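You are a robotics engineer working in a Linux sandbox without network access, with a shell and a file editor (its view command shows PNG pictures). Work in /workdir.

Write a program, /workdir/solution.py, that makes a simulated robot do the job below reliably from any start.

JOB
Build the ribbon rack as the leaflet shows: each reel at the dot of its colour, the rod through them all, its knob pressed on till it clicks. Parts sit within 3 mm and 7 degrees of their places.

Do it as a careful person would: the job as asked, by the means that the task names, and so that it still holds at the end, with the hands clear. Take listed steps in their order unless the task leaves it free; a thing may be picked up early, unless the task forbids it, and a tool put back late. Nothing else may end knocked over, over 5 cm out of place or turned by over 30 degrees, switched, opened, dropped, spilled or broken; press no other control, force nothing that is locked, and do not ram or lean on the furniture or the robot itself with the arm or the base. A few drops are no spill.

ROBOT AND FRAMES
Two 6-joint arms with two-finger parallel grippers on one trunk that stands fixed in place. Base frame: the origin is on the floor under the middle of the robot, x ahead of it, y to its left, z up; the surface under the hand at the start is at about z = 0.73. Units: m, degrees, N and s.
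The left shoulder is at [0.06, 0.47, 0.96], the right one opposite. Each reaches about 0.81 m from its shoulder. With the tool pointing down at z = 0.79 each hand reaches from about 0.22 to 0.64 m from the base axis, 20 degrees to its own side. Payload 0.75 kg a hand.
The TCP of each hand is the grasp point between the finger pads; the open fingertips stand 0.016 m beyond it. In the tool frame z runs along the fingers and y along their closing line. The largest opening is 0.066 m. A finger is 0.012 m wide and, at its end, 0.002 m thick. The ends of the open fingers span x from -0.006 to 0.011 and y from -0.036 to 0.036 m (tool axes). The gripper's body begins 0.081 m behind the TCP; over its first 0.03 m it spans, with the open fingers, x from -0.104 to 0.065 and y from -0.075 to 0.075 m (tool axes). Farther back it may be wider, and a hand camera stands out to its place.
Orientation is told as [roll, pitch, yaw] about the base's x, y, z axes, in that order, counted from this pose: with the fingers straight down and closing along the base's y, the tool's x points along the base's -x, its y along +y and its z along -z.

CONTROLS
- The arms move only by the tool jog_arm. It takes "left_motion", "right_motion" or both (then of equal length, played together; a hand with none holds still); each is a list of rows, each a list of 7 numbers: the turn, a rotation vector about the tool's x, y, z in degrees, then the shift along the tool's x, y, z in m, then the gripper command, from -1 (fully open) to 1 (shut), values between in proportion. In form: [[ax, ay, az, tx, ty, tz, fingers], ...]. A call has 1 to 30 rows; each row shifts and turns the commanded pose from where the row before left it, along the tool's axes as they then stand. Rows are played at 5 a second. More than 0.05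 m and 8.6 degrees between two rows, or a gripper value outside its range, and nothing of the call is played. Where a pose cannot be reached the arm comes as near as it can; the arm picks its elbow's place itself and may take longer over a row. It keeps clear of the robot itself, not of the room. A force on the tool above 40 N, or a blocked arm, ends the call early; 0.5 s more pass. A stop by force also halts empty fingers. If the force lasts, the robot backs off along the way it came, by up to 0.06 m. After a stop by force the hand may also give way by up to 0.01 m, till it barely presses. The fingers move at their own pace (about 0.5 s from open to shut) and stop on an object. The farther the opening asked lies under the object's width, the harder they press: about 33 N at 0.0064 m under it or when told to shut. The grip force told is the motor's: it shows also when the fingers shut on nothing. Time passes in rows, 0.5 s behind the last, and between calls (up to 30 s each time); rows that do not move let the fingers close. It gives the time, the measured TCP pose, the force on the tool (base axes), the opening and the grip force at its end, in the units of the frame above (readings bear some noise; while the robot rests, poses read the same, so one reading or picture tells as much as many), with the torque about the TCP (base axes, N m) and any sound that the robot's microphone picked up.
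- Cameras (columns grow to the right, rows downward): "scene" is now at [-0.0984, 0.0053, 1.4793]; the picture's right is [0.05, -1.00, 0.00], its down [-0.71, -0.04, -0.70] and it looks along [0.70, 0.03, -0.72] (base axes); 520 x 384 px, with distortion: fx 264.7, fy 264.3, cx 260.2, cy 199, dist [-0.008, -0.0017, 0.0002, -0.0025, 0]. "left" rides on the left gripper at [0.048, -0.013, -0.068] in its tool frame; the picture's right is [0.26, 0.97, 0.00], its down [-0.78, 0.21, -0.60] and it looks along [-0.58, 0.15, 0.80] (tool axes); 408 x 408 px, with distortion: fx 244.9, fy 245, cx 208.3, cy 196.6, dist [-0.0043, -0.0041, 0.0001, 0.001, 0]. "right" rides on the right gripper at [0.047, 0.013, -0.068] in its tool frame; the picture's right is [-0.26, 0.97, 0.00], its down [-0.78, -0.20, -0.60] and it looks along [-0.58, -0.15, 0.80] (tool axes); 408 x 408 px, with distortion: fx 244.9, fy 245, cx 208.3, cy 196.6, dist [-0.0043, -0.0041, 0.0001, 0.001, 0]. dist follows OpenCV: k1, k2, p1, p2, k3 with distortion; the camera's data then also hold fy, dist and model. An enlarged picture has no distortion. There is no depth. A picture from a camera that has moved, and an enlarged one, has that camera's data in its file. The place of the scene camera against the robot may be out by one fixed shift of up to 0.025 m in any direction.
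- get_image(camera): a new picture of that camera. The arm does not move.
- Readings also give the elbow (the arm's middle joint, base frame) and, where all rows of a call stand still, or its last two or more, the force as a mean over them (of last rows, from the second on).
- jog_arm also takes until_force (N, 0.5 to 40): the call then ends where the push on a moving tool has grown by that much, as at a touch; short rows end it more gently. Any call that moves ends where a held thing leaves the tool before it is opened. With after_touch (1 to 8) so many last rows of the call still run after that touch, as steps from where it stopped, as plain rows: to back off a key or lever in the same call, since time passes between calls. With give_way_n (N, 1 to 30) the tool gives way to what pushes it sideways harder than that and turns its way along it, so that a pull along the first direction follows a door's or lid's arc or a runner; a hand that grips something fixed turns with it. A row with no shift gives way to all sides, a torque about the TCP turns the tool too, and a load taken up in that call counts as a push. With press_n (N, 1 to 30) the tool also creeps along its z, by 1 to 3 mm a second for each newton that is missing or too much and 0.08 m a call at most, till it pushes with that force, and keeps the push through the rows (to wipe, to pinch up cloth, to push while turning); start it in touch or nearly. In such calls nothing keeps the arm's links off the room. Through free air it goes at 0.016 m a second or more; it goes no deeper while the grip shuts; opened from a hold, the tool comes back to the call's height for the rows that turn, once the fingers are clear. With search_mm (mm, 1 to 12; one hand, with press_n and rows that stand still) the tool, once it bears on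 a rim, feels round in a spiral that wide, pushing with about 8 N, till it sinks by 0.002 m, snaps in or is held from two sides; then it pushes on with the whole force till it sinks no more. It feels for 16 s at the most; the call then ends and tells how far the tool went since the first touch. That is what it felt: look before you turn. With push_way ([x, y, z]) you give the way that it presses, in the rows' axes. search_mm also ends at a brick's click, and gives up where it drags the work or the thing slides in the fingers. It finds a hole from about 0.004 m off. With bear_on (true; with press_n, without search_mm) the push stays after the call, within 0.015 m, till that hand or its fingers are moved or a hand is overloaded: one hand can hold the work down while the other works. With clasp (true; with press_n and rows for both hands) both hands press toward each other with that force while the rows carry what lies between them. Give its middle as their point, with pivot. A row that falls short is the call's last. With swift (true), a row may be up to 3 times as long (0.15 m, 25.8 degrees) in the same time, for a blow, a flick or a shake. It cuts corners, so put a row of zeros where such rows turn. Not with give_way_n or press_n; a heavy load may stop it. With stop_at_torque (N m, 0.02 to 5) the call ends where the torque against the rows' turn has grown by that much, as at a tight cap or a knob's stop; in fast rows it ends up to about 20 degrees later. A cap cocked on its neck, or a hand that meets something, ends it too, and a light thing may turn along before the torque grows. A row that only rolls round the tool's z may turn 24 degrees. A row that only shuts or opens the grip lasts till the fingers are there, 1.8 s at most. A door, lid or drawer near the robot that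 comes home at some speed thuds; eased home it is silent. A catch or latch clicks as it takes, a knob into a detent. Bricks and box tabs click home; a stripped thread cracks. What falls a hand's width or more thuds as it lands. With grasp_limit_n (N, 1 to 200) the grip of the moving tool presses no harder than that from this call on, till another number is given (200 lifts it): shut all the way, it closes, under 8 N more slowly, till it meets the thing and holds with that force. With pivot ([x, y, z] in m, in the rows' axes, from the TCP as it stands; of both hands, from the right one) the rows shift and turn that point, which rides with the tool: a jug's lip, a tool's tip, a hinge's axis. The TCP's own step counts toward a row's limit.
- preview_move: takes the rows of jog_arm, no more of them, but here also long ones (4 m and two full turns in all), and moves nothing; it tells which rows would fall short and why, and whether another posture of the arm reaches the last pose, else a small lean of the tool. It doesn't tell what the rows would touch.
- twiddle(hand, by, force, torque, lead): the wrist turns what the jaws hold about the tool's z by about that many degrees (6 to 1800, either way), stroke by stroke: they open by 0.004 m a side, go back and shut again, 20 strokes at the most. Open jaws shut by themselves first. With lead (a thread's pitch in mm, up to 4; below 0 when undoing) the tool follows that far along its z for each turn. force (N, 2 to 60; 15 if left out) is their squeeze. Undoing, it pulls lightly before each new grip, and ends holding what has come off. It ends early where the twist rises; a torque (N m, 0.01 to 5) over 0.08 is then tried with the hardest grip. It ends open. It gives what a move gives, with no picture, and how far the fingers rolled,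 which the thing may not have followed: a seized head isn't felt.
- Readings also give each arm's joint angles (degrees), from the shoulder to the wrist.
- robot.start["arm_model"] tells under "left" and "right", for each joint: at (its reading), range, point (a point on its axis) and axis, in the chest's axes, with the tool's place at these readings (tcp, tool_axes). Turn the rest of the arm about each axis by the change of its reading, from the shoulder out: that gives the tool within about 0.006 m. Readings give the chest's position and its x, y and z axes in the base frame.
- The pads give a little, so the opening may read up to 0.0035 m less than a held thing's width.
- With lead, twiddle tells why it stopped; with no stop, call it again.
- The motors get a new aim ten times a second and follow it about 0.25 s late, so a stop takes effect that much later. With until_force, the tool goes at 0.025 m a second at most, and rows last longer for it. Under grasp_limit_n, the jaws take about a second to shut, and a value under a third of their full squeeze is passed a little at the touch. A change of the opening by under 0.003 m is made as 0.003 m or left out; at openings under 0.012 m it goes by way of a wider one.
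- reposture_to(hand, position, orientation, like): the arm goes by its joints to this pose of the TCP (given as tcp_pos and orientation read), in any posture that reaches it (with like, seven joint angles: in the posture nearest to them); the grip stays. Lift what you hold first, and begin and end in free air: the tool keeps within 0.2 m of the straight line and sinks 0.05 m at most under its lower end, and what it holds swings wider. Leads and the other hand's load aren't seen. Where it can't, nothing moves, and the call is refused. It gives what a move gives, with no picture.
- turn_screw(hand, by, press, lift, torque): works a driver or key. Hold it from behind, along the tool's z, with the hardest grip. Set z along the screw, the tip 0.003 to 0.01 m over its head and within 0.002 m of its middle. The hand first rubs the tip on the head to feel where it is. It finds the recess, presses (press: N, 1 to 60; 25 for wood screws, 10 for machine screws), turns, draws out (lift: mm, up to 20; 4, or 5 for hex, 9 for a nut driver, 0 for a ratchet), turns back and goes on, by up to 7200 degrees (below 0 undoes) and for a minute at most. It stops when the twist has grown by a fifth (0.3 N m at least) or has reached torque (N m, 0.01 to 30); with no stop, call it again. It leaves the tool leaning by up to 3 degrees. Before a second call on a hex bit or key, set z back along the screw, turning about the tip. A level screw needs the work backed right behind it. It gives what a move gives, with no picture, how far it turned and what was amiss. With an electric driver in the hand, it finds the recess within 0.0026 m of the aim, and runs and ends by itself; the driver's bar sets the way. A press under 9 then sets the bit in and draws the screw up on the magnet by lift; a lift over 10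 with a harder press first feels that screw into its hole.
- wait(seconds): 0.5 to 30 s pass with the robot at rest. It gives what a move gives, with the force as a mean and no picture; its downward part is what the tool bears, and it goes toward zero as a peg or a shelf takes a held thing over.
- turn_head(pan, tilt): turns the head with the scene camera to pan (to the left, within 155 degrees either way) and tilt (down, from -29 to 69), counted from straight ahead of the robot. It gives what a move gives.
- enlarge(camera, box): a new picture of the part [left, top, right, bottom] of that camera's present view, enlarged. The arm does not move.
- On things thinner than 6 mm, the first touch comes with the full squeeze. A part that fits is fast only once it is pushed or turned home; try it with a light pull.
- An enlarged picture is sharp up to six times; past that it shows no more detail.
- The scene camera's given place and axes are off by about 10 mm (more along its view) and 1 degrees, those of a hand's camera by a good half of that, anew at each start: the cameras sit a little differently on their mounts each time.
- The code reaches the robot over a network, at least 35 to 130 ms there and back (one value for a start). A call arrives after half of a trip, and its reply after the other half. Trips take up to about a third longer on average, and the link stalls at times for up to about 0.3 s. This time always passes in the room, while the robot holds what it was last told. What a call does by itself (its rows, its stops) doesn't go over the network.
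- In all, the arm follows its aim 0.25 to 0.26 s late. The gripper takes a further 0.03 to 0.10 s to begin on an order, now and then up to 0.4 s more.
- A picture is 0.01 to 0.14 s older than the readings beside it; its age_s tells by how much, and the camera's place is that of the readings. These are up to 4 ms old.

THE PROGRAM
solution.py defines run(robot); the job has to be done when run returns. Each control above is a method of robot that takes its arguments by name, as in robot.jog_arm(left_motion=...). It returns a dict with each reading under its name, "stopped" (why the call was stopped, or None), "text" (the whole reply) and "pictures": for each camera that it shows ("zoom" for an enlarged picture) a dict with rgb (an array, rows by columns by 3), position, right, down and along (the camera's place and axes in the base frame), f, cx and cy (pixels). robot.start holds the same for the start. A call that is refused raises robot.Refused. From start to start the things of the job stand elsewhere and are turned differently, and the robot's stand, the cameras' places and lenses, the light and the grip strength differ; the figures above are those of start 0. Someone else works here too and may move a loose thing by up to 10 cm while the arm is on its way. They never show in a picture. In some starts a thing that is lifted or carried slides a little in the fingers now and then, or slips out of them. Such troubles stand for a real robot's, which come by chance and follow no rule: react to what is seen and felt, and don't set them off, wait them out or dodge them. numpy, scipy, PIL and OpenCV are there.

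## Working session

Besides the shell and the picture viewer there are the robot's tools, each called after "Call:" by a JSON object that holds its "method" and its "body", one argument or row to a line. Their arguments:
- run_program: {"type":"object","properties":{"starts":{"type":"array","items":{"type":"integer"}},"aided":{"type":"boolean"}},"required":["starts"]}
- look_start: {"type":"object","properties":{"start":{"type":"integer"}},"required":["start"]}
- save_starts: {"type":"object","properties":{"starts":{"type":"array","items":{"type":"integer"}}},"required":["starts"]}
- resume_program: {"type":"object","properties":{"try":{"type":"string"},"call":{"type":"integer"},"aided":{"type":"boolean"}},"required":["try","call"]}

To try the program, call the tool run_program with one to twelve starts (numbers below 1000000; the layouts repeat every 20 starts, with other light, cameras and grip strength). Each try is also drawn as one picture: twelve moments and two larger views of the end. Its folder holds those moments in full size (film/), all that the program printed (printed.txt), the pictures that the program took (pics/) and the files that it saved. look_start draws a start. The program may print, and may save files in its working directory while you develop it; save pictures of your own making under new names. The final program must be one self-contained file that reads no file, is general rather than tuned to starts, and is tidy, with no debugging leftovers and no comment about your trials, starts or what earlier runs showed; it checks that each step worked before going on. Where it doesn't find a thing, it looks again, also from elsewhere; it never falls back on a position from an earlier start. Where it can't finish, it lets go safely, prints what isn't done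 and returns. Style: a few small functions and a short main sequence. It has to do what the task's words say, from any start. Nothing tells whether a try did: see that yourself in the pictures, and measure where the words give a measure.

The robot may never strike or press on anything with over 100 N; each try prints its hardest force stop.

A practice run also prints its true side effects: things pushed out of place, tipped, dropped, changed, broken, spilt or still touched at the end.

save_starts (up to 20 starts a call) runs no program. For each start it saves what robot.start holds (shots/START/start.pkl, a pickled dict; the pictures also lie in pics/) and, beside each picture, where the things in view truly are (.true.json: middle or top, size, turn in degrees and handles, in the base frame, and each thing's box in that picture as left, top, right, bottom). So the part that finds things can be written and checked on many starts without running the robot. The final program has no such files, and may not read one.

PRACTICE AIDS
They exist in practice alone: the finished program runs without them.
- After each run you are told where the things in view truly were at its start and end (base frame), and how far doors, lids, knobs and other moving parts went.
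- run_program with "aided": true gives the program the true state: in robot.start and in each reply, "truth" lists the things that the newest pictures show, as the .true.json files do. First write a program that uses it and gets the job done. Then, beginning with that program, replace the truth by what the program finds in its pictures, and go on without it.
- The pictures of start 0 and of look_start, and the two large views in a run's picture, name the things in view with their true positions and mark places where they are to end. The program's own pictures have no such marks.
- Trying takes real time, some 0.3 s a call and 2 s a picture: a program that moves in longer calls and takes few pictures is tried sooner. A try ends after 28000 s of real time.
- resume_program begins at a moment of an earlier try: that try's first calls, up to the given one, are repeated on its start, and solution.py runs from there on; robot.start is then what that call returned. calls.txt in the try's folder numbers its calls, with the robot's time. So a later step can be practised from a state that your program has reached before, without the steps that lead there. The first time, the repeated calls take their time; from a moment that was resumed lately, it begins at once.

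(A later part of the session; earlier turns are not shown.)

```bash
cd /workdir && cat src/f_eyes.py src/g_plan.py src/h_moves.py src/z_main.py
```

```text
# ---------------------------------------------------------------- looking

TRUNK = Body('trunk', [box((-200, 165), (-560, 560), (700, 835), 'unknown', 500)])


class Bench:
    """The robot, the kit and what is known of where everything is."""

    def __init__(self, robot):
        self.robot, self.kit = robot, Kit()
        reading = robot.wait(seconds=0.5)
        self.left, self.right = self.arms = Arm(robot, 'left', 1, reading), Arm(robot, 'right', -1, reading)
        self.head = Camera(robot, 'scene')

    @property
    def bodies(self):
        return [self.kit.table] + self.kit.things + [body for arm in self.arms for body in arm.bodies + arm.limbs]

    def surroundings(self, *but):
        return Bulk([body for body in [TRUNK, self.kit.table] + self.kit.things if body not in but])

    def other(self, arm):
        return self.left if arm is self.right else self.right

    def find_mat(self):
        kit, view = self.kit, self.head.view()
        scene = [kit.table] + kit.things
        around = kit.mat.local @ variations((160, 10), (200, 10), 0, 0, 0, (8, 4))
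        sweep(view, [kit.table, kit.mat], [kit.mat], kit.mat, around, 4)
        free = {kit.mat: [20, 20, 0, 0, 0, 3], self.head: [3, 3, 10, 1, 1, 1]}
        Fit([view], scene, free, [kit.mat], (7, 4, 3))
        sweep(view, scene, [kit.base], kit.base, kit.base.local @ variations((90, 6), (140, 7), 0, 0, 0, (32, 4)), 2.5)
        return Fit([view], scene, {**free, kit.base: [10, 10, 0, 0, 0, 5]}, kit.things, (4, 3))

    def find_base(self):
        kit = self.kit
        view = self.head.close_view(kit.base.world[:3, 3], 450)
        Fit([view], self.bodies, {self.head: [1, 1, 1, 0.2, 0.2, 0.2]}, [kit.mat], (7, 4, 3))
        sweep(view, self.bodies, [kit.base], kit.base, kit.base.local @ variations((30, 2), (30, 2), 0, 0, 0, (20, 2)), 4)
        return Fit([view], self.bodies, {kit.base: [5, 5, 0, 0, 0, 3]}, [kit.base], (7, 4, 3))

    def calibrate(self, arm, views):
        """Finds how the hand's camera sits from the outline of the fingers."""
        walls = [box((-900, 900), (-900, 900), (300, 310), 'white', 500), box((-310, -300), (-900, 900), (-900, 900), 'white', 500)]
        scene = arm.fingers + [Body('backdrop', walls, arm.hand)]
        given, tries = arm.camera.local, []
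        for shift in np.r_[[(0, 0, 0)], 5 * np.eye(3), -5 * np.eye(3)]:
            arm.camera.local = pose(shift) @ given
            fit = Fit(views, scene, {arm.camera: [6, 6, 6, 0.5, 0.5, 0.5]}, arm.fingers, (20, 12, 7, 4, 3))
            tries.append((fit.agreement()[0], arm.camera.local))
        agreement, arm.camera.local = max(tries, key=lambda t: t[0])
        return agreement

    def look(self, arm, free=None, closely=()):
        """Fits the hand and the free things to a new picture and to close views, given as (camera, point)."""
        view, spread, things = arm.camera.view(), arm.spread(), self.kit.things
        if spread[3:].max() > 1.5:
            turns = arm.camera.local @ variations(0, 0, 0, (10, 1), (10, 1), (6, 2)) @ inverse(arm.camera.local)
            sweep(view, self.bodies, things, arm.hand, arm.hand.local @ turns, 5)
        Fit([view], self.bodies, {arm.hand: spread}, things, (12, 7))
        self.views = [view] + [camera.close_view(point, 140) for camera, point in closely]
        carriers = {camera.parent or camera: [0.5, 0.5, 0.5, 0.1, 0.1, 0.1] for camera, _ in closely}
        free = {arm.hand: None, **carriers, **(free or {}), arm.hand: np.minimum(spread, 2)}
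        fit = Fit(self.views, self.bodies, free, things, (7, 4, 3))
        if fit.agreement()[0] > 0.5:
            arm.learn(fit.covariance[:6, :6])
        else:
            arm.reckon()
        return fit

    def colour(self, view, body, point, radius):
        """The colour of the body's yet unnamed paint round a point of it, or None if that is hidden."""
        centre = carry(body.within(view.camera), point)
        pixels = view.project(centre + [(x, y, 0) for x in np.linspace(-radius, radius, 9) for y in np.linspace(-radius, radius, 9)])
        _, paint, _, owner = view.cast(self.bodies, pixels)
        shows = (paint == DOT) & (owner == self.bodies.index(body)) & view.inside(pixels)
        return np.median(view.colours(pixels[shows]), 0) if shows.sum() > 20 else None


# ---------------------------------------------------------------- choosing grips and ways

Way = namedtuple('Way', 'cost arm grip turn place')


@cache
def hand_bulks(opening):
    fingers = [Body('finger', finger_shape(s), local=pose(s * opening / 2 * Y)) for s in (-1, 1)]
    return Bulk(fingers), Bulk([Body('palm', palm_shape())])


def stance(arm, poses, opening, others):
    """The cost and the number of the best of these hand poses that is in reach and touches nothing."""
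    fingers, palm = hand_bulks(opening)
    costs = np.where(poses[:, 2, 2] < -0.2, arm.strain(poses), np.inf) + 0.5 * np.abs(poses[:, 2, 1])
    best = np.inf, None
    for k in np.argsort(costs):
        if costs[k] >= best[0]:
            break
        room = palm.gap(poses[k], others)
        if room > 2:
            room = min(room, 2.5 * fingers.gap(poses[k], others, 5))
        if room > 2 and costs[k] + 6 / room - 0.5 < best[0]:
            best = costs[k] + 6 / room - 0.5, k
    return best


def best_way(bench, part, source, place, others, grips=None):
    """The easiest way for one arm to take the part at `source` (world) and set it at `place` (on the base)."""
    best = Way(np.inf, None, None, None, None)
    for arm in bench.arms:
        for hold in sorted(grips or part.grips, key=lambda g: g.cost):
            if hold.cost >= best.cost:
                break
            taking, turn = stance(arm, source @ part.turns @ hold.pose, hold.opening, others)
            if hold.cost + taking < best.cost:
                setting, _ = stance(arm, bench.kit.base.world @ place @ part.turns @ hold.pose, hold.opening, others)
                if hold.cost + taking + setting < best.cost:
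                    best = Way(hold.cost + taking + setting, arm, hold, part.turns[turn], place)
    return best


def plan(bench, part, goal, stops=()):
    """The first leg of the easiest way to the goal: straight there, or by one of the stops to the other hand."""
    others = bench.surroundings(part)
    best = best_way(bench, part, part.world, goal, others)
    for stop in stops if best.cost > 3 else ():
        first = best_way(bench, part, part.world, stop, others)
        if first.cost + 1.5 < best.cost:
            cost = first.cost + 1.5 + best_way(bench, part, bench.kit.base.world @ stop, goal, others).cost
            if cost < best.cost:
                best = first._replace(cost=cost)
    return best


# ---------------------------------------------------------------- moving things

RESTING, SLIDING = [1.5, 1.5, 1.5, 1, 1, 1], [1.5, 1.5, 0, 0, 0, 0.7]
IN_HAND = [1.5, 0.4, 1.5, 1, 2, 1]


class Stuck(Exception):
    """A step could not be done."""


def travel(bench, arm, T):
    """Moves the hand to T, or as near as it reaches, on the lowest way that keeps it and its load clear."""
    moving = arm.bodies + ([arm.held] if arm.held else [])
    hand, others = Bulk(moving, arm.hand.world), Bulk([b for b in bench.bodies + [TRUNK] if b not in moving + arm.limbs])
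    needed = min(hand.gap(P, others, 20) for P in (arm.hand.local, arm.within_reach(T))) * 0.8
    ways = []
    for lift in (0, 25, 50, 80, 120, 170):
        stops = [raised(arm.hand.local, lift), raised(T, lift), T] if lift else [T]
        stops = [arm.q] + [np.clip(arm.joints(arm.within_reach(P)), JOINT_LOW, JOINT_HIGH) for P in stops]
        path = np.vstack([arm.arc(a, b) for a, b in zip(stops, stops[1:])])
        room = min(hand.gap(arm.tool(q), others, 20) for q in np.vstack([path, (path[1:] + path[:-1]) / 2]))
        ways.append((room, path))
        if room >= needed:
            break
    arm.follow(max(ways, key=lambda way: way[0])[1])


def stand_by(bench, arm, y):
    """Sets the idle hand on its own side of the base, with its camera on the place y along it."""
    post = pose((-10, y + arm.side * 215, 135)) @ turned(Z, -arm.side * 90) @ turned(Y, -20) @ FINGERS_DOWN
    if max(apart(arm.hand.local, arm.within_reach(bench.kit.base.world @ post))) > 20:
        arm.width = FULL_OPENING
        travel(bench, arm, bench.kit.base.world @ post)
    bench.look(arm, {bench.kit.base: SLIDING})


def take(bench, part, way):
    """Closes the hand on the part; returns whether it is held."""
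    arm, base = way.arm, bench.kit.base
    free = {part: RESTING, base: SLIDING}

    def grasp():
        return part.world @ way.turn @ way.grip.pose

    arm.width = way.grip.opening + 20 if way.grip.opening < 46 else FULL_OPENING
    travel(bench, arm, raised(backed(grasp(), 35), 30))
    bench.look(arm, free)
    arm.width = way.grip.opening
    arm.glide(backed(grasp(), 28), 10)
    bench.look(arm, free)
    arm.settle(backed(grasp(), 26), 1.5)
    arm.glide(grasp(), 6)
    arm.settle(grasp(), 1.2, 3)
    arm.set_fingers(0)
    if abs(arm.opening - way.grip.across) > 4:
        let_go(arm, way.grip.opening)
        return False
    bench.look(arm, free)
    arm.held, arm.grasp.local = part, np.eye(4)
    part.ride_on(arm.grasp)
    return True


def let_go(arm, opening):
    arm.set_fingers(opening)
    arm.held = None
    arm.glide(backed(arm.hand.local, 32), 6)


def lift(arm, height):
    arm.follow(np.vstack([arm.line(raised(arm.hand.local, 16), 4)]))
    arm.glide(arm.within_reach(raised(arm.hand.local, height - 16)), 10)


class Delivery:
    """A held part on its way to a place on the base, or on the rod."""

    def __init__(self, bench, part, way):
        self.bench, self.part, self.arm, self.place, self.grip = bench, part, way.arm, way.place, way.grip
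        self.base = bench.kit.base
        self.free = {self.arm.grasp: IN_HAND, self.base: SLIDING}
        poses = self.base.world @ self.place @ part.turns @ self.arm.hand.within(part)
        cost, k = stance(self.arm, poses, self.grip.opening, bench.surroundings(part))
        part.local = part.local @ inverse(part.turns[k if k is not None else np.argmin(self.arm.strain(poses) + 10 * poses[:, 2, 2])])

    def hand(self, at=(0, 0, 0), offset=np.eye(4)):
        """The hand's pose that holds the part this far from its place."""
        return self.base.world @ self.place @ pose(at) @ offset @ self.arm.hand.within(self.part)

    def miss(self):
        """How far the part is from its place: shift and turn along the base's axes."""
        return twist(inverse(self.place) @ self.part.within(self.base))

    def look(self, point=(0, 0, 20), overhead=False):
        cameras = [self.bench.other(self.arm).camera] + [self.bench.head] * overhead
        return self.bench.look(self.arm, self.free, [(camera, carry(self.part.world, point)) for camera in cameras])

    def seated(self):
        self.look()
        miss = np.abs(self.miss())
        return miss[:3].max() < 2.2 and miss[[3, 5]].max() < 6

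    def force(self, *along_base):
        return self.base.world[:3, :3] @ along_base


def lower_plate(job):
    """Dips one lower corner into the slot, draws it to the slot's corner and stands the plate up."""
    arm, s = job.arm, job.arm.side

    def at(x, y, z, lean, tip):
        corner = turned(X, -s * lean) @ turned(Y, -tip) @ pose((22, -3 * s, 0))
        return job.hand((x - 22.3, s * (3.3 - y), BASE_TOP - SLOT_FLOOR + z), corner)

    arm.glide(at(3, 1.5, 10, 7, 7), 8)
    job.look()
    arm.settle(at(3, 1.5, 2.5, 7, 7))
    stations = [((3, 1.5, -1, 7, 7), (0, 0, -2.2), 3), ((2, -0.5, -2.5, 7, 7), (0, 2.2, -2.2), 4),
                ((0, 0, -5, 3, 6), (-3, 1.5, -3), 4), ((0, 0, -6, 0, 0), (-3, 1.5, -4.5), 5),
                ((0.3, 0.3, -12, 0, 0), (0, 0, -6), 5), ((0.3, 0.3, -12, 0, 0), (0, 0, -3), 2)]
    arm.press([(at(*p), job.force(f[0], s * f[1], f[2]), n) for p, f, n in stations], job.part.world[:3, 3])
    return job.seated()


def lower_reel(job):
    arm = job.arm
    arm.glide(job.hand((0, 0, 50)), 8)
    job.look((0, 0, 0))
    arm.settle(job.hand((0, 0, 45)), 0.7)
    arm.glide(job.hand((0, 0, 34)), 4)
    if job.miss()[2] < 38:
        arm.glide(job.hand((0, 0, 12)), 5)
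        job.look((0, 0, 0))
        arm.glide(job.hand((0, 0, -0.5)), 3)
    return job.seated()


def lower_rail(job):
    arm, far = job.arm, (0, -102 * job.arm.side, 0)
    arm.glide(job.hand((0, 0, 22)), 8)
    job.look(far)
    arm.settle(job.hand((0, 0, 15)), 0.7)
    job.look(far)
    arm.settle(job.hand((0, 0, 14)), 0.7, 3)
    arm.glide(job.hand((0, 0, 6)), 3)
    if job.miss()[2] < 9:
        arm.glide(job.hand((0, 0, -1)), 3)
    return job.seated()


def thread_rod(job):
    """Leads the tip through one plate after the other, and tries again a little aside where it meets one."""
    bench, arm = job.bench, job.arm
    watcher = bench.other(arm)
    travel(bench, watcher, job.base.world @ pose((15, -10, 170)) @ turned(Z, -90) @ turned(Y, -5) @ FINGERS_DOWN)
    bench.look(watcher)
    for k in range(7):
        touch, middle = slot_y(k) - 3 - ROD_TIP - job.place[1, 3], (0, 90 - 25 * k, 0)
        if k == 2:
            stand_by(bench, watcher, -30)
        for x, z in ((0, 0), (0, 0), (0, 2), (0, -2), (2, 0), (-2, 0)):
            if k == 0 or job.miss()[1] > touch - 8:
                arm.glide(job.hand((x, touch - 10, z + 1.5)), 5)
                job.look(middle, True)
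                arm.settle(job.hand((x, touch - 4, z + 1.5)), 1.0, 3)
                job.look(middle, True)
            arm.glide(job.hand((x, touch + 9, z + 1.5)), 3)
            job.look(middle, True)
            if job.miss()[1] > touch + 5:
                break
        else:
            return False
    arm.glide(job.hand((0, 1, 1)), 3)
    job.look()
    return job.miss()[1] > -3


def move_both(bench, aims):
    """Leads both arms to these aims in the same call."""
    rows = {arm.name + '_motion': arm.rows(np.linspace(arm.aim, aim, 7)[1:]) for arm, aim in zip(bench.arms, aims)}
    reply = bench.robot.jog_arm(**rows)
    for arm, aim in zip(bench.arms, aims):
        arm.take_reading(reply)
        arm.aim = arm.q.copy() if reply['stopped'] else aim
    return reply


def press_on_knob(job):
    """Slips the knob over the rod's tip, with the other hand behind the rod's head, and presses till it clicks."""
    bench, arm, rod = job.bench, job.arm, job.bench.kit.rod
    backing = best_way(bench, rod, rod.world, rod.within(job.base), bench.surroundings(rod), BACKING_GRIPS)
    if backing.arm is not bench.other(arm) or not take(bench, rod, backing):
        return False
    arm.glide(job.hand((0, 24, 0)), 8)
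    job.look((0, -10, 0), True)
    arm.settle(job.hand((0, 18, 1)), 0.7)
    arm.glide(job.hand((0, 1, 1)), 2)
    job.look((0, -10, 0), True)
    rests, clicked = [a.aim for a in bench.arms], False
    for push in (14, 20, 25, 30, 35, 39) if job.part.within(rod)[1, 3] < ROD_TIP + 2 else ():
        bends = [a.bend(job.force(0, -a.side * push, 0), job.part.world[:3, 3]) for a in bench.arms]
        heard = str(move_both(bench, np.add(rests, bends)).get('heard'))
        clicked = 'snap' in heard or 'click' in heard
        move_both(bench, rests)
        if clicked:
            break
    rod.ride_on(job.base)
    let_go(backing.arm, backing.grip.opening)
    return clicked


LOWERING = {'end': (lower_plate, (0, 0, 70)), 'divider': (lower_plate, (0, 0, 70)), 'reel': (lower_reel, (0, 0, 68)),
            'rail': (lower_rail, (0, 0, 55)), 'rod': (thread_rod, (0, -262, 15)), 'knob': (press_on_knob, (0, 40, 20))}


def put(bench, part, way):
    """Carries the held part to its place and lets go of it once it sits there."""
    lower, vantage = LOWERING[part.name]
    arm = way.arm
    lift(arm, 45)
    job = Delivery(bench, part, way)
    for _ in range(4):
        travel(bench, arm, job.hand(vantage))
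        job.look(overhead=True)
        if lower(job):
            break
        arm.glide(job.hand(np.multiply(vantage, np.abs(vantage) == np.abs(vantage).max())), 5)
    else:
        raise Stuck(f'the {part.name} would not go into its place')
    part.ride_on(bench.kit.base)
    let_go(arm, way.grip.opening)
    bench.look(arm, {part: RESTING, bench.kit.base: SLIDING}, [(bench.other(arm).camera, part.world[:3, 3])])


def sits(bench, part, place):
    misses = inverse(place) @ part.within(bench.kit.base) @ part.turns
    k = np.argmax(np.trace(misses, axis1=1, axis2=2))
    distance, angle = apart(np.eye(4), misses[k])
    return distance < 2.8 and angle < 6.5


def bring(bench, part, goal, stops=()):
    """Gets the part to its place on the base, by way of a free one where it has to change hands."""
    for _ in range(6):
        if sits(bench, part, goal):
            return
        way = plan(bench, part, goal, stops)
        if way.arm is None:
            raise Stuck(f'no hand can bring the {part.name} to its place')
        idle = bench.other(way.arm)
        ys = way.place[1, 3], part.within(bench.kit.base)[1, 3]
        stand_by(bench, idle, max(ys, key=lambda y: y * idle.side))
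        if take(bench, part, way):
            put(bench, part, way)
    raise Stuck(f'the {part.name} is not in its place')


def draw_base(bench):
    """Draws the base by one of its wedges to where both hands reach all of it well."""
    base = bench.kit.base
    for _ in range(4):
        x, y, _, _, _, yaw = twist(base.local)
        if 42 < x < 70 and abs(y) < 25 and abs(yaw) < 6:
            return
        goal = inverse(base.local) @ pose((54, np.clip(y, -12, 12), 0))
        dx, dy, _, _, _, turn = twist(goal)
        drag = np.array([dx, dy, np.radians(turn) * 75])
        drag = 6 * unit(drag) * (1, 1, 75)
        grips = [grip((-19, y, 36.5), 0, 0, t, (22, 32), abs(drag[2] + 19 * drag[1] + y * drag[0]) / 60)
                 for y in slot_y(np.arange(6) + 0.5) for t in (20, 30, 40, 48)]
        way = best_way(bench, base, base.world, goal, bench.surroundings(base), grips)
        if way.arm is None:
            return
        arm, force = way.arm, base.world[:3, :3] @ np.r_[drag[:2], 0]
        stand_by(bench, bench.other(arm), 0)
        if take(bench, base, way):
            start, end = arm.hand.local, base.world @ goal @ arm.hand.within(base)
            arm.press([(start, force, 3), (end, force, 18), (end, 0 * force, 3)], start[:3, 3])
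            base.ride_on(bench.kit.mat)
            x, y, _, _, _, yaw = twist(base.local)
            base.local = pose((x, y, 0), yaw * Z)
            let_go(arm, way.grip.opening)
            bench.find_base()
# ---------------------------------------------------------------- the job

def post(at, heading, tilt):
    return pose(at) @ turned(Z, heading) @ turned(Y, -tilt) @ FINGERS_DOWN


def survey(bench):
    """Finds the mat and learns how the cameras sit and how the arms' readings err."""
    bench.find_mat()
    for arm in bench.arms:
        bench.calibrate(arm, [arm.camera.first])
    for arm in bench.arms:
        for (x, y, z), heading, tilt in (((-20, 200, 170), 0, 10), ((-40, 280, 160), -30, 35), ((40, 330, 160), -90, 20)):
            travel(bench, arm, bench.kit.mat.world @ post((x, arm.side * y, z), arm.side * heading, tilt))
            bench.look(arm)


def read_colours(bench, spots, posts):
    """Names the colours of six spots, given as (body, point, radius), looking from one post after the other."""
    seen = {}
    for T in posts:
        travel(bench, bench.left, T)
        bench.look(bench.left, {bench.kit.base: [4, 4, 0, 0, 0, 2]})
        colours = {k: bench.colour(bench.views[0], *spot) for k, spot in enumerate(spots)}
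        seen.update({k: colour for k, colour in colours.items() if colour is not None})
        if len(seen) == len(spots):
            apart = np.log([seen[k] + 25 for k in range(6)])[:, None] - np.log([np.add(PAINTS[c], 25) for c in COLOURS])
            costs = ((apart - 0.6 * apart.mean(2, keepdims=True)) ** 2).sum(2)
            return [COLOURS[k] for k in linear_sum_assignment(costs)[1]]
    raise Stuck('the colours could not be seen')


def match_reels(bench):
    """Returns the reels in the order of the dots that have their colours."""
    kit = bench.kit
    colours = read_colours(bench, [(reel, (0, 0, 0), 20) for reel in kit.reels],
                           [kit.mat.world @ post((x, y, 190), 0, 25) for x, y in ((-30, 290), (20, 250), (20, 340), (-80, 320))])
    for reel, colour in zip(kit.reels, colours):
        reel.shape(reel_shape(colour))
    dots = read_colours(bench, [(kit.base, (-34, slot_y(k + 0.5), BASE_TOP), 4) for k in range(6)],
                        [kit.base.world @ post((x, y, 160), 0, 25) for x, y in ((-10, 0), (-30, 50), (-30, -30), (-70, 10))])
    kit.base.shape(base_shape(dots))
    return [kit.reels[colours.index(dot)] for dot in dots]


def slot(k):
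    return pose((0, slot_y(k), SLOT_FLOOR))


def bay(k):
    return pose((0, slot_y(k + 0.5), AXLE))


def run(robot):
    bench = Bench(robot)
    kit = bench.kit
    try:
        survey(bench)
        reels = match_reels(bench)
        draw_base(bench)
        order = [6, 0, 5, 4, 3, 2, 1]
        for n, plate in enumerate(kit.ends + kit.dividers):
            bring(bench, plate, slot(order[n]), [slot(k) for k in order[n + 1:]])
        for n, reel in enumerate(reels):
            bring(bench, reel, bay(n), [bay(k) for k in range(n + 1, 6)])
        bring(bench, kit.rod, pose((0, -1, 59)))
        bring(bench, kit.knob, pose((0, 116, 59)))
        for rail, x in zip(kit.rails, (50, -50)):
            bring(bench, rail, pose((x, 0, 48)))
    except Stuck as trouble:
        print('Not done:', trouble)
```

```bash
cd /workdir && cat exp/debug.py exp/r0.py dev.py build.sh d.sh r.sh t16.py t18.py; ls runs runs/026_start7 | head -80
```

```text
# ---- debugging wrappers (practice only)
import sys,time,pickle
PICS=[0]; STATES=open('states.pkl','wb')
def every(b): return b.bodies+[b.head]+[x for a in b.arms for x in (a.camera,a.grasp)]
np.set_printoptions(precision=1,suppress=True,linewidth=220,floatmode='fixed')
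SHOT=[0]; CALLS=[0]; LOGF=open('log.txt','w'); T0=time.time()
def log(*a): print(*a,file=LOGF,flush=True)
def shot(name,fit,sc=1.5):
    ims=[]
    for m in fit.marks:
        v=m.view; k=sc*408/v.size[0]
        im=cv2.resize(v.rgb.clip(0,255).astype(np.uint8),None,fx=k,fy=k,interpolation=cv2.INTER_CUBIC)
        px=v.project(m.in_camera()); ok=(m.weight>0.1)&(np.abs(m.misses())<1.2)
        for p,g in zip(px,ok): cv2.circle(im,tuple(np.round(((p+0.5)*k-0.5)*16).astype(int)),14,(0,255,0) if g else (255,0,255),-1,cv2.LINE_AA,4)
        ims.append(cv2.copyMakeBorder(im,0,max(0,612-im.shape[0]),0,0,0)[:612])
    if ims: cv2.imwrite('s%03d_%s.jpg'%(SHOT[0],name),np.hstack(ims)[...,::-1],[cv2.IMWRITE_JPEG_QUALITY,85])
class Counting:
    def __init__(s,r): s.r=r; s.start=r.start; s.Refused=r.Refused
    def __getattr__(s,n):
        def f(**k):
            CALLS[0]+=1; r=getattr(s.r,n)(**k)
            PICS[0]+=len(r.get('pictures',()))
            if r.get('stopped'): log('   STOPPED',CALLS[0],r['stopped'])
            extra=[l for l in r['text'].split('\n') if n in('jog_arm','wait') and not l.startswith(('t:','left_','right_','chest','head','stops so far','left joints','right joints'))and 'joints allow' not in l]
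            if extra and any(e.strip() for e in extra): log('   TEXT',CALLS[0],' | '.join(extra)[:300])
            return r
        return f
_look=Bench.look
def look(self,arm,free=None,*a,**k):
    before={b:b.local.copy() for b in [arm.hand,*(free or {})]}
    E=every(self); pre=[b.local.copy() for b in E]; pic=PICS[0]; spread=arm.spread()
    fit=_look(self,arm,free,*a,**k)
    pickle.dump(dict(n=SHOT[0]+1,pic=pic,arm=arm.name,pre=pre,post=[b.local.copy() for b in E],parent=[E.index(b.parent) if b.parent else -1 for b in E],spread=spread,
        free={E.index(b):v for b,v in (free or {}).items()},cams=[v.camera.name for v in self.views],paints=[[s.paint for s in b.solids] for b in E],held=[E.index(x.held) if x.held else -1 for x in self.arms]),STATES); STATES.flush()
    SHOT[0]+=1; who=sys._getframe(1).f_code.co_name
    if who=='look': who=sys._getframe(2).f_code.co_name
    s='  s%03d c%d %s %s %.2f'%(SHOT[0],CALLS[0],who,arm.name[0],fit.agreement()[0])
    for b,T in before.items():
        t=twist(inverse(T)@b.local); shown=arm.held if b is arm.grasp else b
        s+=' | %s %.1f/%.1f'%(b.name,np.linalg.norm(t[:3]),np.linalg.norm(t[3:]))
        if b is not arm.hand and shown is not None: s+=' (%.2f %d)'%fit.agreement(shown)
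    f=sys._getframe(1).f_locals.get('self')
    if isinstance(f,Delivery): s+=' miss %s'%f.miss()
    log(s); shot(who,fit); return fit
Bench.look=look
def traced(name,say):
    f=globals()[name]
    def g(*a,**k):
        r=f(*a,**k); log(name,'c%d %ds'%(CALLS[0],time.time()-T0),say(r,*a)); return r
    globals()[name]=g
traced('plan',lambda w,b,p,*a:'%s cost %.1f'%(p.name,w.cost)+(' %s tilt %d at %s -> y %d'%(w.arm.name,np.degrees(np.arccos(-w.grip.pose[2,2])),w.grip.pose[:3,3],w.place[1,3]) if w.arm else ''))
traced('take',lambda r,b,p,w:'%s open %.1f grip err %s'%(r,w.arm.opening,twist(inverse(p.world@w.turn@w.grip.pose)@w.arm.hand.world)))
traced('put',lambda r,b,p,w:'%s at %s base %s'%(p.name,twist(p.within(b.kit.base)),twist(b.kit.base.local)[[0,1,5]]))
traced('read_colours',lambda r,*a:str(r))
traced('draw_base',lambda r,b:'%s'%twist(b.kit.base.local))
traced('move_both',lambda r,b,a:'%s %s %s'%(b.left.force,b.right.force,r.get('heard')))
_run=run
def run(robot):
    _run(Counting(robot))
def resumed(robot,rod=False):
    bench=Bench(robot); kit=bench.kit
    for reel, colour in zip(kit.reels, COLOURS): reel.shape(reel_shape(colour))
    reels = [kit.reels[k] for k in (4, 0, 5, 2, 3, 1)]
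    kit.base.shape(base_shape([COLOURS[kit.reels.index(r)] for r in reels]))
    for p,k in zip(kit.ends+kit.dividers,(6,0,5,4,3,2,1)): p.parent,p.local=kit.base,slot(k)
    for k,p in enumerate(reels): p.parent,p.local=kit.base,bay(k)
    if rod:
        for p,y in ((kit.rod,-1),(kit.knob,116)): p.parent,p.local=kit.base,pose((0,y,59))
    for arm in bench.arms:
        robot.jog_arm(**{arm.name+'_motion':[[0,0,0,0,0,-0.03,-1]]*3}); arm.take_reading(robot.wait(seconds=0.5)); arm.aim=arm.q.copy(); arm.camera.first=arm.camera.view()
    survey(bench)
    return bench
import sys,pickle,glob,os
for f in sorted(glob.glob('/workdir/src/[a-y]_*.py')): exec(compile(open(f).read(),f,'exec'))
from stitch import stitch
def campose(p):
    T=np.eye(4); R=np.c_[p['right'],p['down'],p['along']]; u,_,v=np.linalg.svd(R); T[:3,:3]=u@v; T[:3,3]=np.array(p['position'])*1000; return T
def overlay(m,sc=1,found=True):
    im=cv2.resize(m.view.rgb.astype(np.uint8),None,fx=sc,fy=sc,interpolation=cv2.INTER_CUBIC)
    px=m.view.project(m.in_camera())
    ok=(m.weight>0.1)&(np.abs(m.misses())<1.2) if hasattr(m,'found') else np.ones(len(px),bool)
    for p,g in zip(px,ok):
        cv2.circle(im,tuple(np.round(((p+0.5)*sc-0.5)*16).astype(int)),14,(0,255,0) if g else (255,0,255),-1,cv2.LINE_AA,4)
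    return im
def save(name,ims,cols=2):
    h=max(i.shape[0] for i in ims); w=max(i.shape[1] for i in ims); rows=(len(ims)+cols-1)//cols
    M=np.zeros((h*rows,w*cols,3),np.uint8)
    for k,i in enumerate(ims): M[(k//cols)*h:(k//cols)*h+i.shape[0],(k%cols)*w:(k%cols)*w+i.shape[1]]=i
    cv2.imwrite(name,M[...,::-1])
np.set_printoptions(precision=2,suppress=True,linewidth=170)
def plot(series,w=520,h=170,title=''):
    """series: list of (x,y,colour,line)"""
    im=np.full((h,w,3),255,np.uint8)
    xs=np.concatenate([np.asarray(s[0],float) for s in series]); ys=np.concatenate([np.asarray(s[1],float) for s in series])
    x0,x1,y0,y1=np.nanmin(xs),np.nanmax(xs),np.nanmin(ys),np.nanmax(ys)
    P=lambda x,y:(int(45+(x-x0)/(x1-x0+1e-9)*(w-55)),int(h-18-(y-y0)/(y1-y0+1e-9)*(h-28)))
    if y0<0<y1: cv2.line(im,P(x0,0),P(x1,0),(200,200,200))
    if x0<0<x1: cv2.line(im,P(0,y0),P(0,y1),(200,200,200))
    for x,y,c,l in series:
        p=[P(a,b) for a,b in zip(x,y) if np.isfinite(b)]
        if l: cv2.polylines(im,[np.array(p)],False,c,1,cv2.LINE_AA)
        else:
            for q in p: cv2.circle(im,q,2,c,-1)
    for t,q in (('%.2f'%y1,(0,12)),('%.2f'%y0,(0,h-18)),('%.1f'%x0,(45,h-3)),('%.1f'%x1,(w-45,h-3)),(title,(w//2,12))): cv2.putText(im,t,q,0,0.38,(0,0,0))
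    cv2.rectangle(im,(0,0),(w-1,h-1),(180,180,180)); return im
import json,re
def loadpic(f):
    j=json.load(open(f[:-4]+'.json')); j['rgb']=cv2.imread(f)[...,::-1].copy(); return j
class Fake:
    def __init__(s): s.start=pickle.load(open('/workdir/shots/0/start.pkl','rb'))
    def wait(s,**k): return s.start
    def get_image(s,camera): return s.start
def every(b): return b.bodies+[b.head]+[x for a in b.arms for x in (a.camera,a.grasp)]
def states(run):
    f=open(glob.glob(f'/workdir/runs/{run}*/states.pkl')[0],'rb'); out={}
    while True:
        try: s=pickle.load(f); out[s['n']]=s
        except EOFError: return out
def replay(run,n,when='pre',b=None):
    s=states(run)[n]; b=b or Bench(Fake()); E=every(b)
    for x,T,p,ps in zip(E,s[when],s['parent'],s['paints']):
        x.local=T.copy(); x.parent=E[p] if p>=0 else None
        if len(ps)==len(x.solids):
            for so,q in zip(x.solids,ps): so.paint=q
    for a,h in zip(b.arms,s['held']): a.held=E[h] if h>=0 else None
    fs=sorted(glob.glob(glob.glob(f'/workdir/runs/{run}*')[0]+'/pics/*.png'),key=lambda f:int(re.findall(r'\d+',os.path.basename(f))[0]))
    first=[k for k,f in enumerate(fs[:8]) if 'left' in f and 'right' in fs[k+1] and 'scene' in fs[k+2]][0]
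    cams={c.name:c for c in (b.head,b.left.camera,b.right.camera)}
    b.views=[View(loadpic(fs[first+s['pic']+k]),cams[c]) for k,c in enumerate(s['cams'])]
    return b,(b.left if s['arm']=='left' else b.right),{E[k]:v for k,v in s['free'].items()},s
#!/bin/sh
# usage: build.sh [tail file]  (default: src/z_main.py)
cd /workdir; cat src/[a-y]_*.py ${1:-src/z_main.py} > solution.py; python3 -m py_compile solution.py
#!/bin/sh
cd /workdir; cat ${1:-src/z_main.py} exp/debug.py > /tmp/t.py; ./build.sh /tmp/t.py
#!/bin/sh
cd /workdir; cat src/z_main.py exp/r0.py exp/$1.py > /tmp/u.py; ./d.sh /tmp/u.py
from dev import *
b,arm,free,s=replay('021',9,'post'); kit=b.kit
kit.rod.parent,kit.rod.local=kit.base,pose((0,-1,58.6))
w=plan(b,kit.knob,pose((0,116,58.6))); print(w.cost,w.arm.name,np.degrees(np.arccos(-w.grip.pose[2,2])))
for g in BACKING_GRIPS:
    c,k=stance(b.right,kit.rod.world@kit.rod.turns@g.pose,g.opening,b.surroundings(kit.rod)); print(np.degrees(np.arccos(-g.pose[2,2])),c,k, k is not None and b.right.joints(kit.rod.world@kit.rod.turns[k]@g.pose))
print(b.left.joints(kit.base.world@pose((0,116,58.6))@w.grip.pose))
kit.knob.parent,kit.knob.local=kit.base,pose((0,116,58.6))
for r,x in zip(kit.rails,(50,-50)):
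    w=plan(b,r,pose((x,0,48))); print(w.cost,w.arm.name,np.degrees(np.arccos(-w.grip.pose[2,2])),w.grip.pose[:3,3])
from dev import *
import functools,dev
dev.states=functools.cache(dev.states)
def relook(b,arm,free,s):
    things=b.kit.things; spread=s['spread']
    Fit(b.views[:1],b.bodies,{arm.hand:spread},things,(12,7))
    carriers={v.camera.parent or v.camera:[0.5,0.5,0.5,0.1,0.1,0.1] for v in b.views[1:]}
    return Fit(b.views,b.bodies,{arm.hand:None,**carriers,**free,arm.hand:np.minimum(spread,2)},things,(7,4,3))
def cases(run,pat):
    out=[]
    for l in open(glob.glob(f'/workdir/runs/{run}*/log.txt')[0]):
        if l.startswith('plan'): cur=l.split()[3]
        if l.startswith('  s') and re.search(pat,l.split()[2]+' '+locals().get('cur','')) : out.append(int(l.split()[0][1:]))
    return out
def show(run,ns,pics=None):
    b=None; ims=[]
    for n in ns:
        b,arm,free,s=replay(run,n,'pre',b); f=relook(b,arm,free,s)
        p=arm.held or [x for x in free if x is not b.kit.base][0]
        print(run,n,p.name,'%.2f'%f.agreement()[0],'%.2f %d'%f.agreement(p),twist(p.within(b.kit.base)).round(1))
        if pics and n in pics: ims+=[overlay(m,1.5*408/m.view.size[0]) for m in f.marks[:2]]
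    if ims: save('pics/m1.png',ims)
if __name__=='__main__':
    show('026_start7',cases('026_start7','(put|seated|plate) end')+[182,183,195,196]); show('025',[14,15,22,23,24])
runs:
002_start1
003_start0
004_start2
005_start2
006_start4
007_start4
008_start4
009_start4
010_start4
011_start4
012_start4
013_start4
014_start4
015_start4
016_start4
017_start4
018_start2
019_start2
020_start2
021_start2
022_start2
023_start2
024_start2
025_start2
026_start5
026_start6
026_start7

runs/026_start7:
calls.txt
film
film.png
log.txt
pics
printed.txt
s001_survey.jpg
s002_survey.jpg
s003_survey.jpg
s004_survey.jpg
s005_survey.jpg
s006_survey.jpg
s007_read_colours.jpg
s008_read_colours.jpg
s009_read_colours.jpg
s010_read_colours.jpg
s011_read_colours.jpg
s012_read_colours.jpg
s013_read_colours.jpg
s014_stand_by.jpg
s015_take.jpg
s016_take.jpg
s017_take.jpg
s018_put.jpg
s019_lower_plate.jpg
s020_seated.jpg
s021_put.jpg
s022_stand_by.jpg
s023_take.jpg
s024_take.jpg
s025_take.jpg
s026_put.jpg
s027_lower_plate.jpg
s028_seated.jpg
s029_put.jpg
s030_stand_by.jpg
s031_take.jpg
s032_take.jpg
s033_take.jpg
s034_put.jpg
s035_lower_plate.jpg
s036_seated.jpg
s037_put.jpg
s038_stand_by.jpg
s039_take.jpg
s040_take.jpg
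s041_take.jpg
s042_put.jpg
s043_lower_plate.jpg
s044_seated.jpg
```

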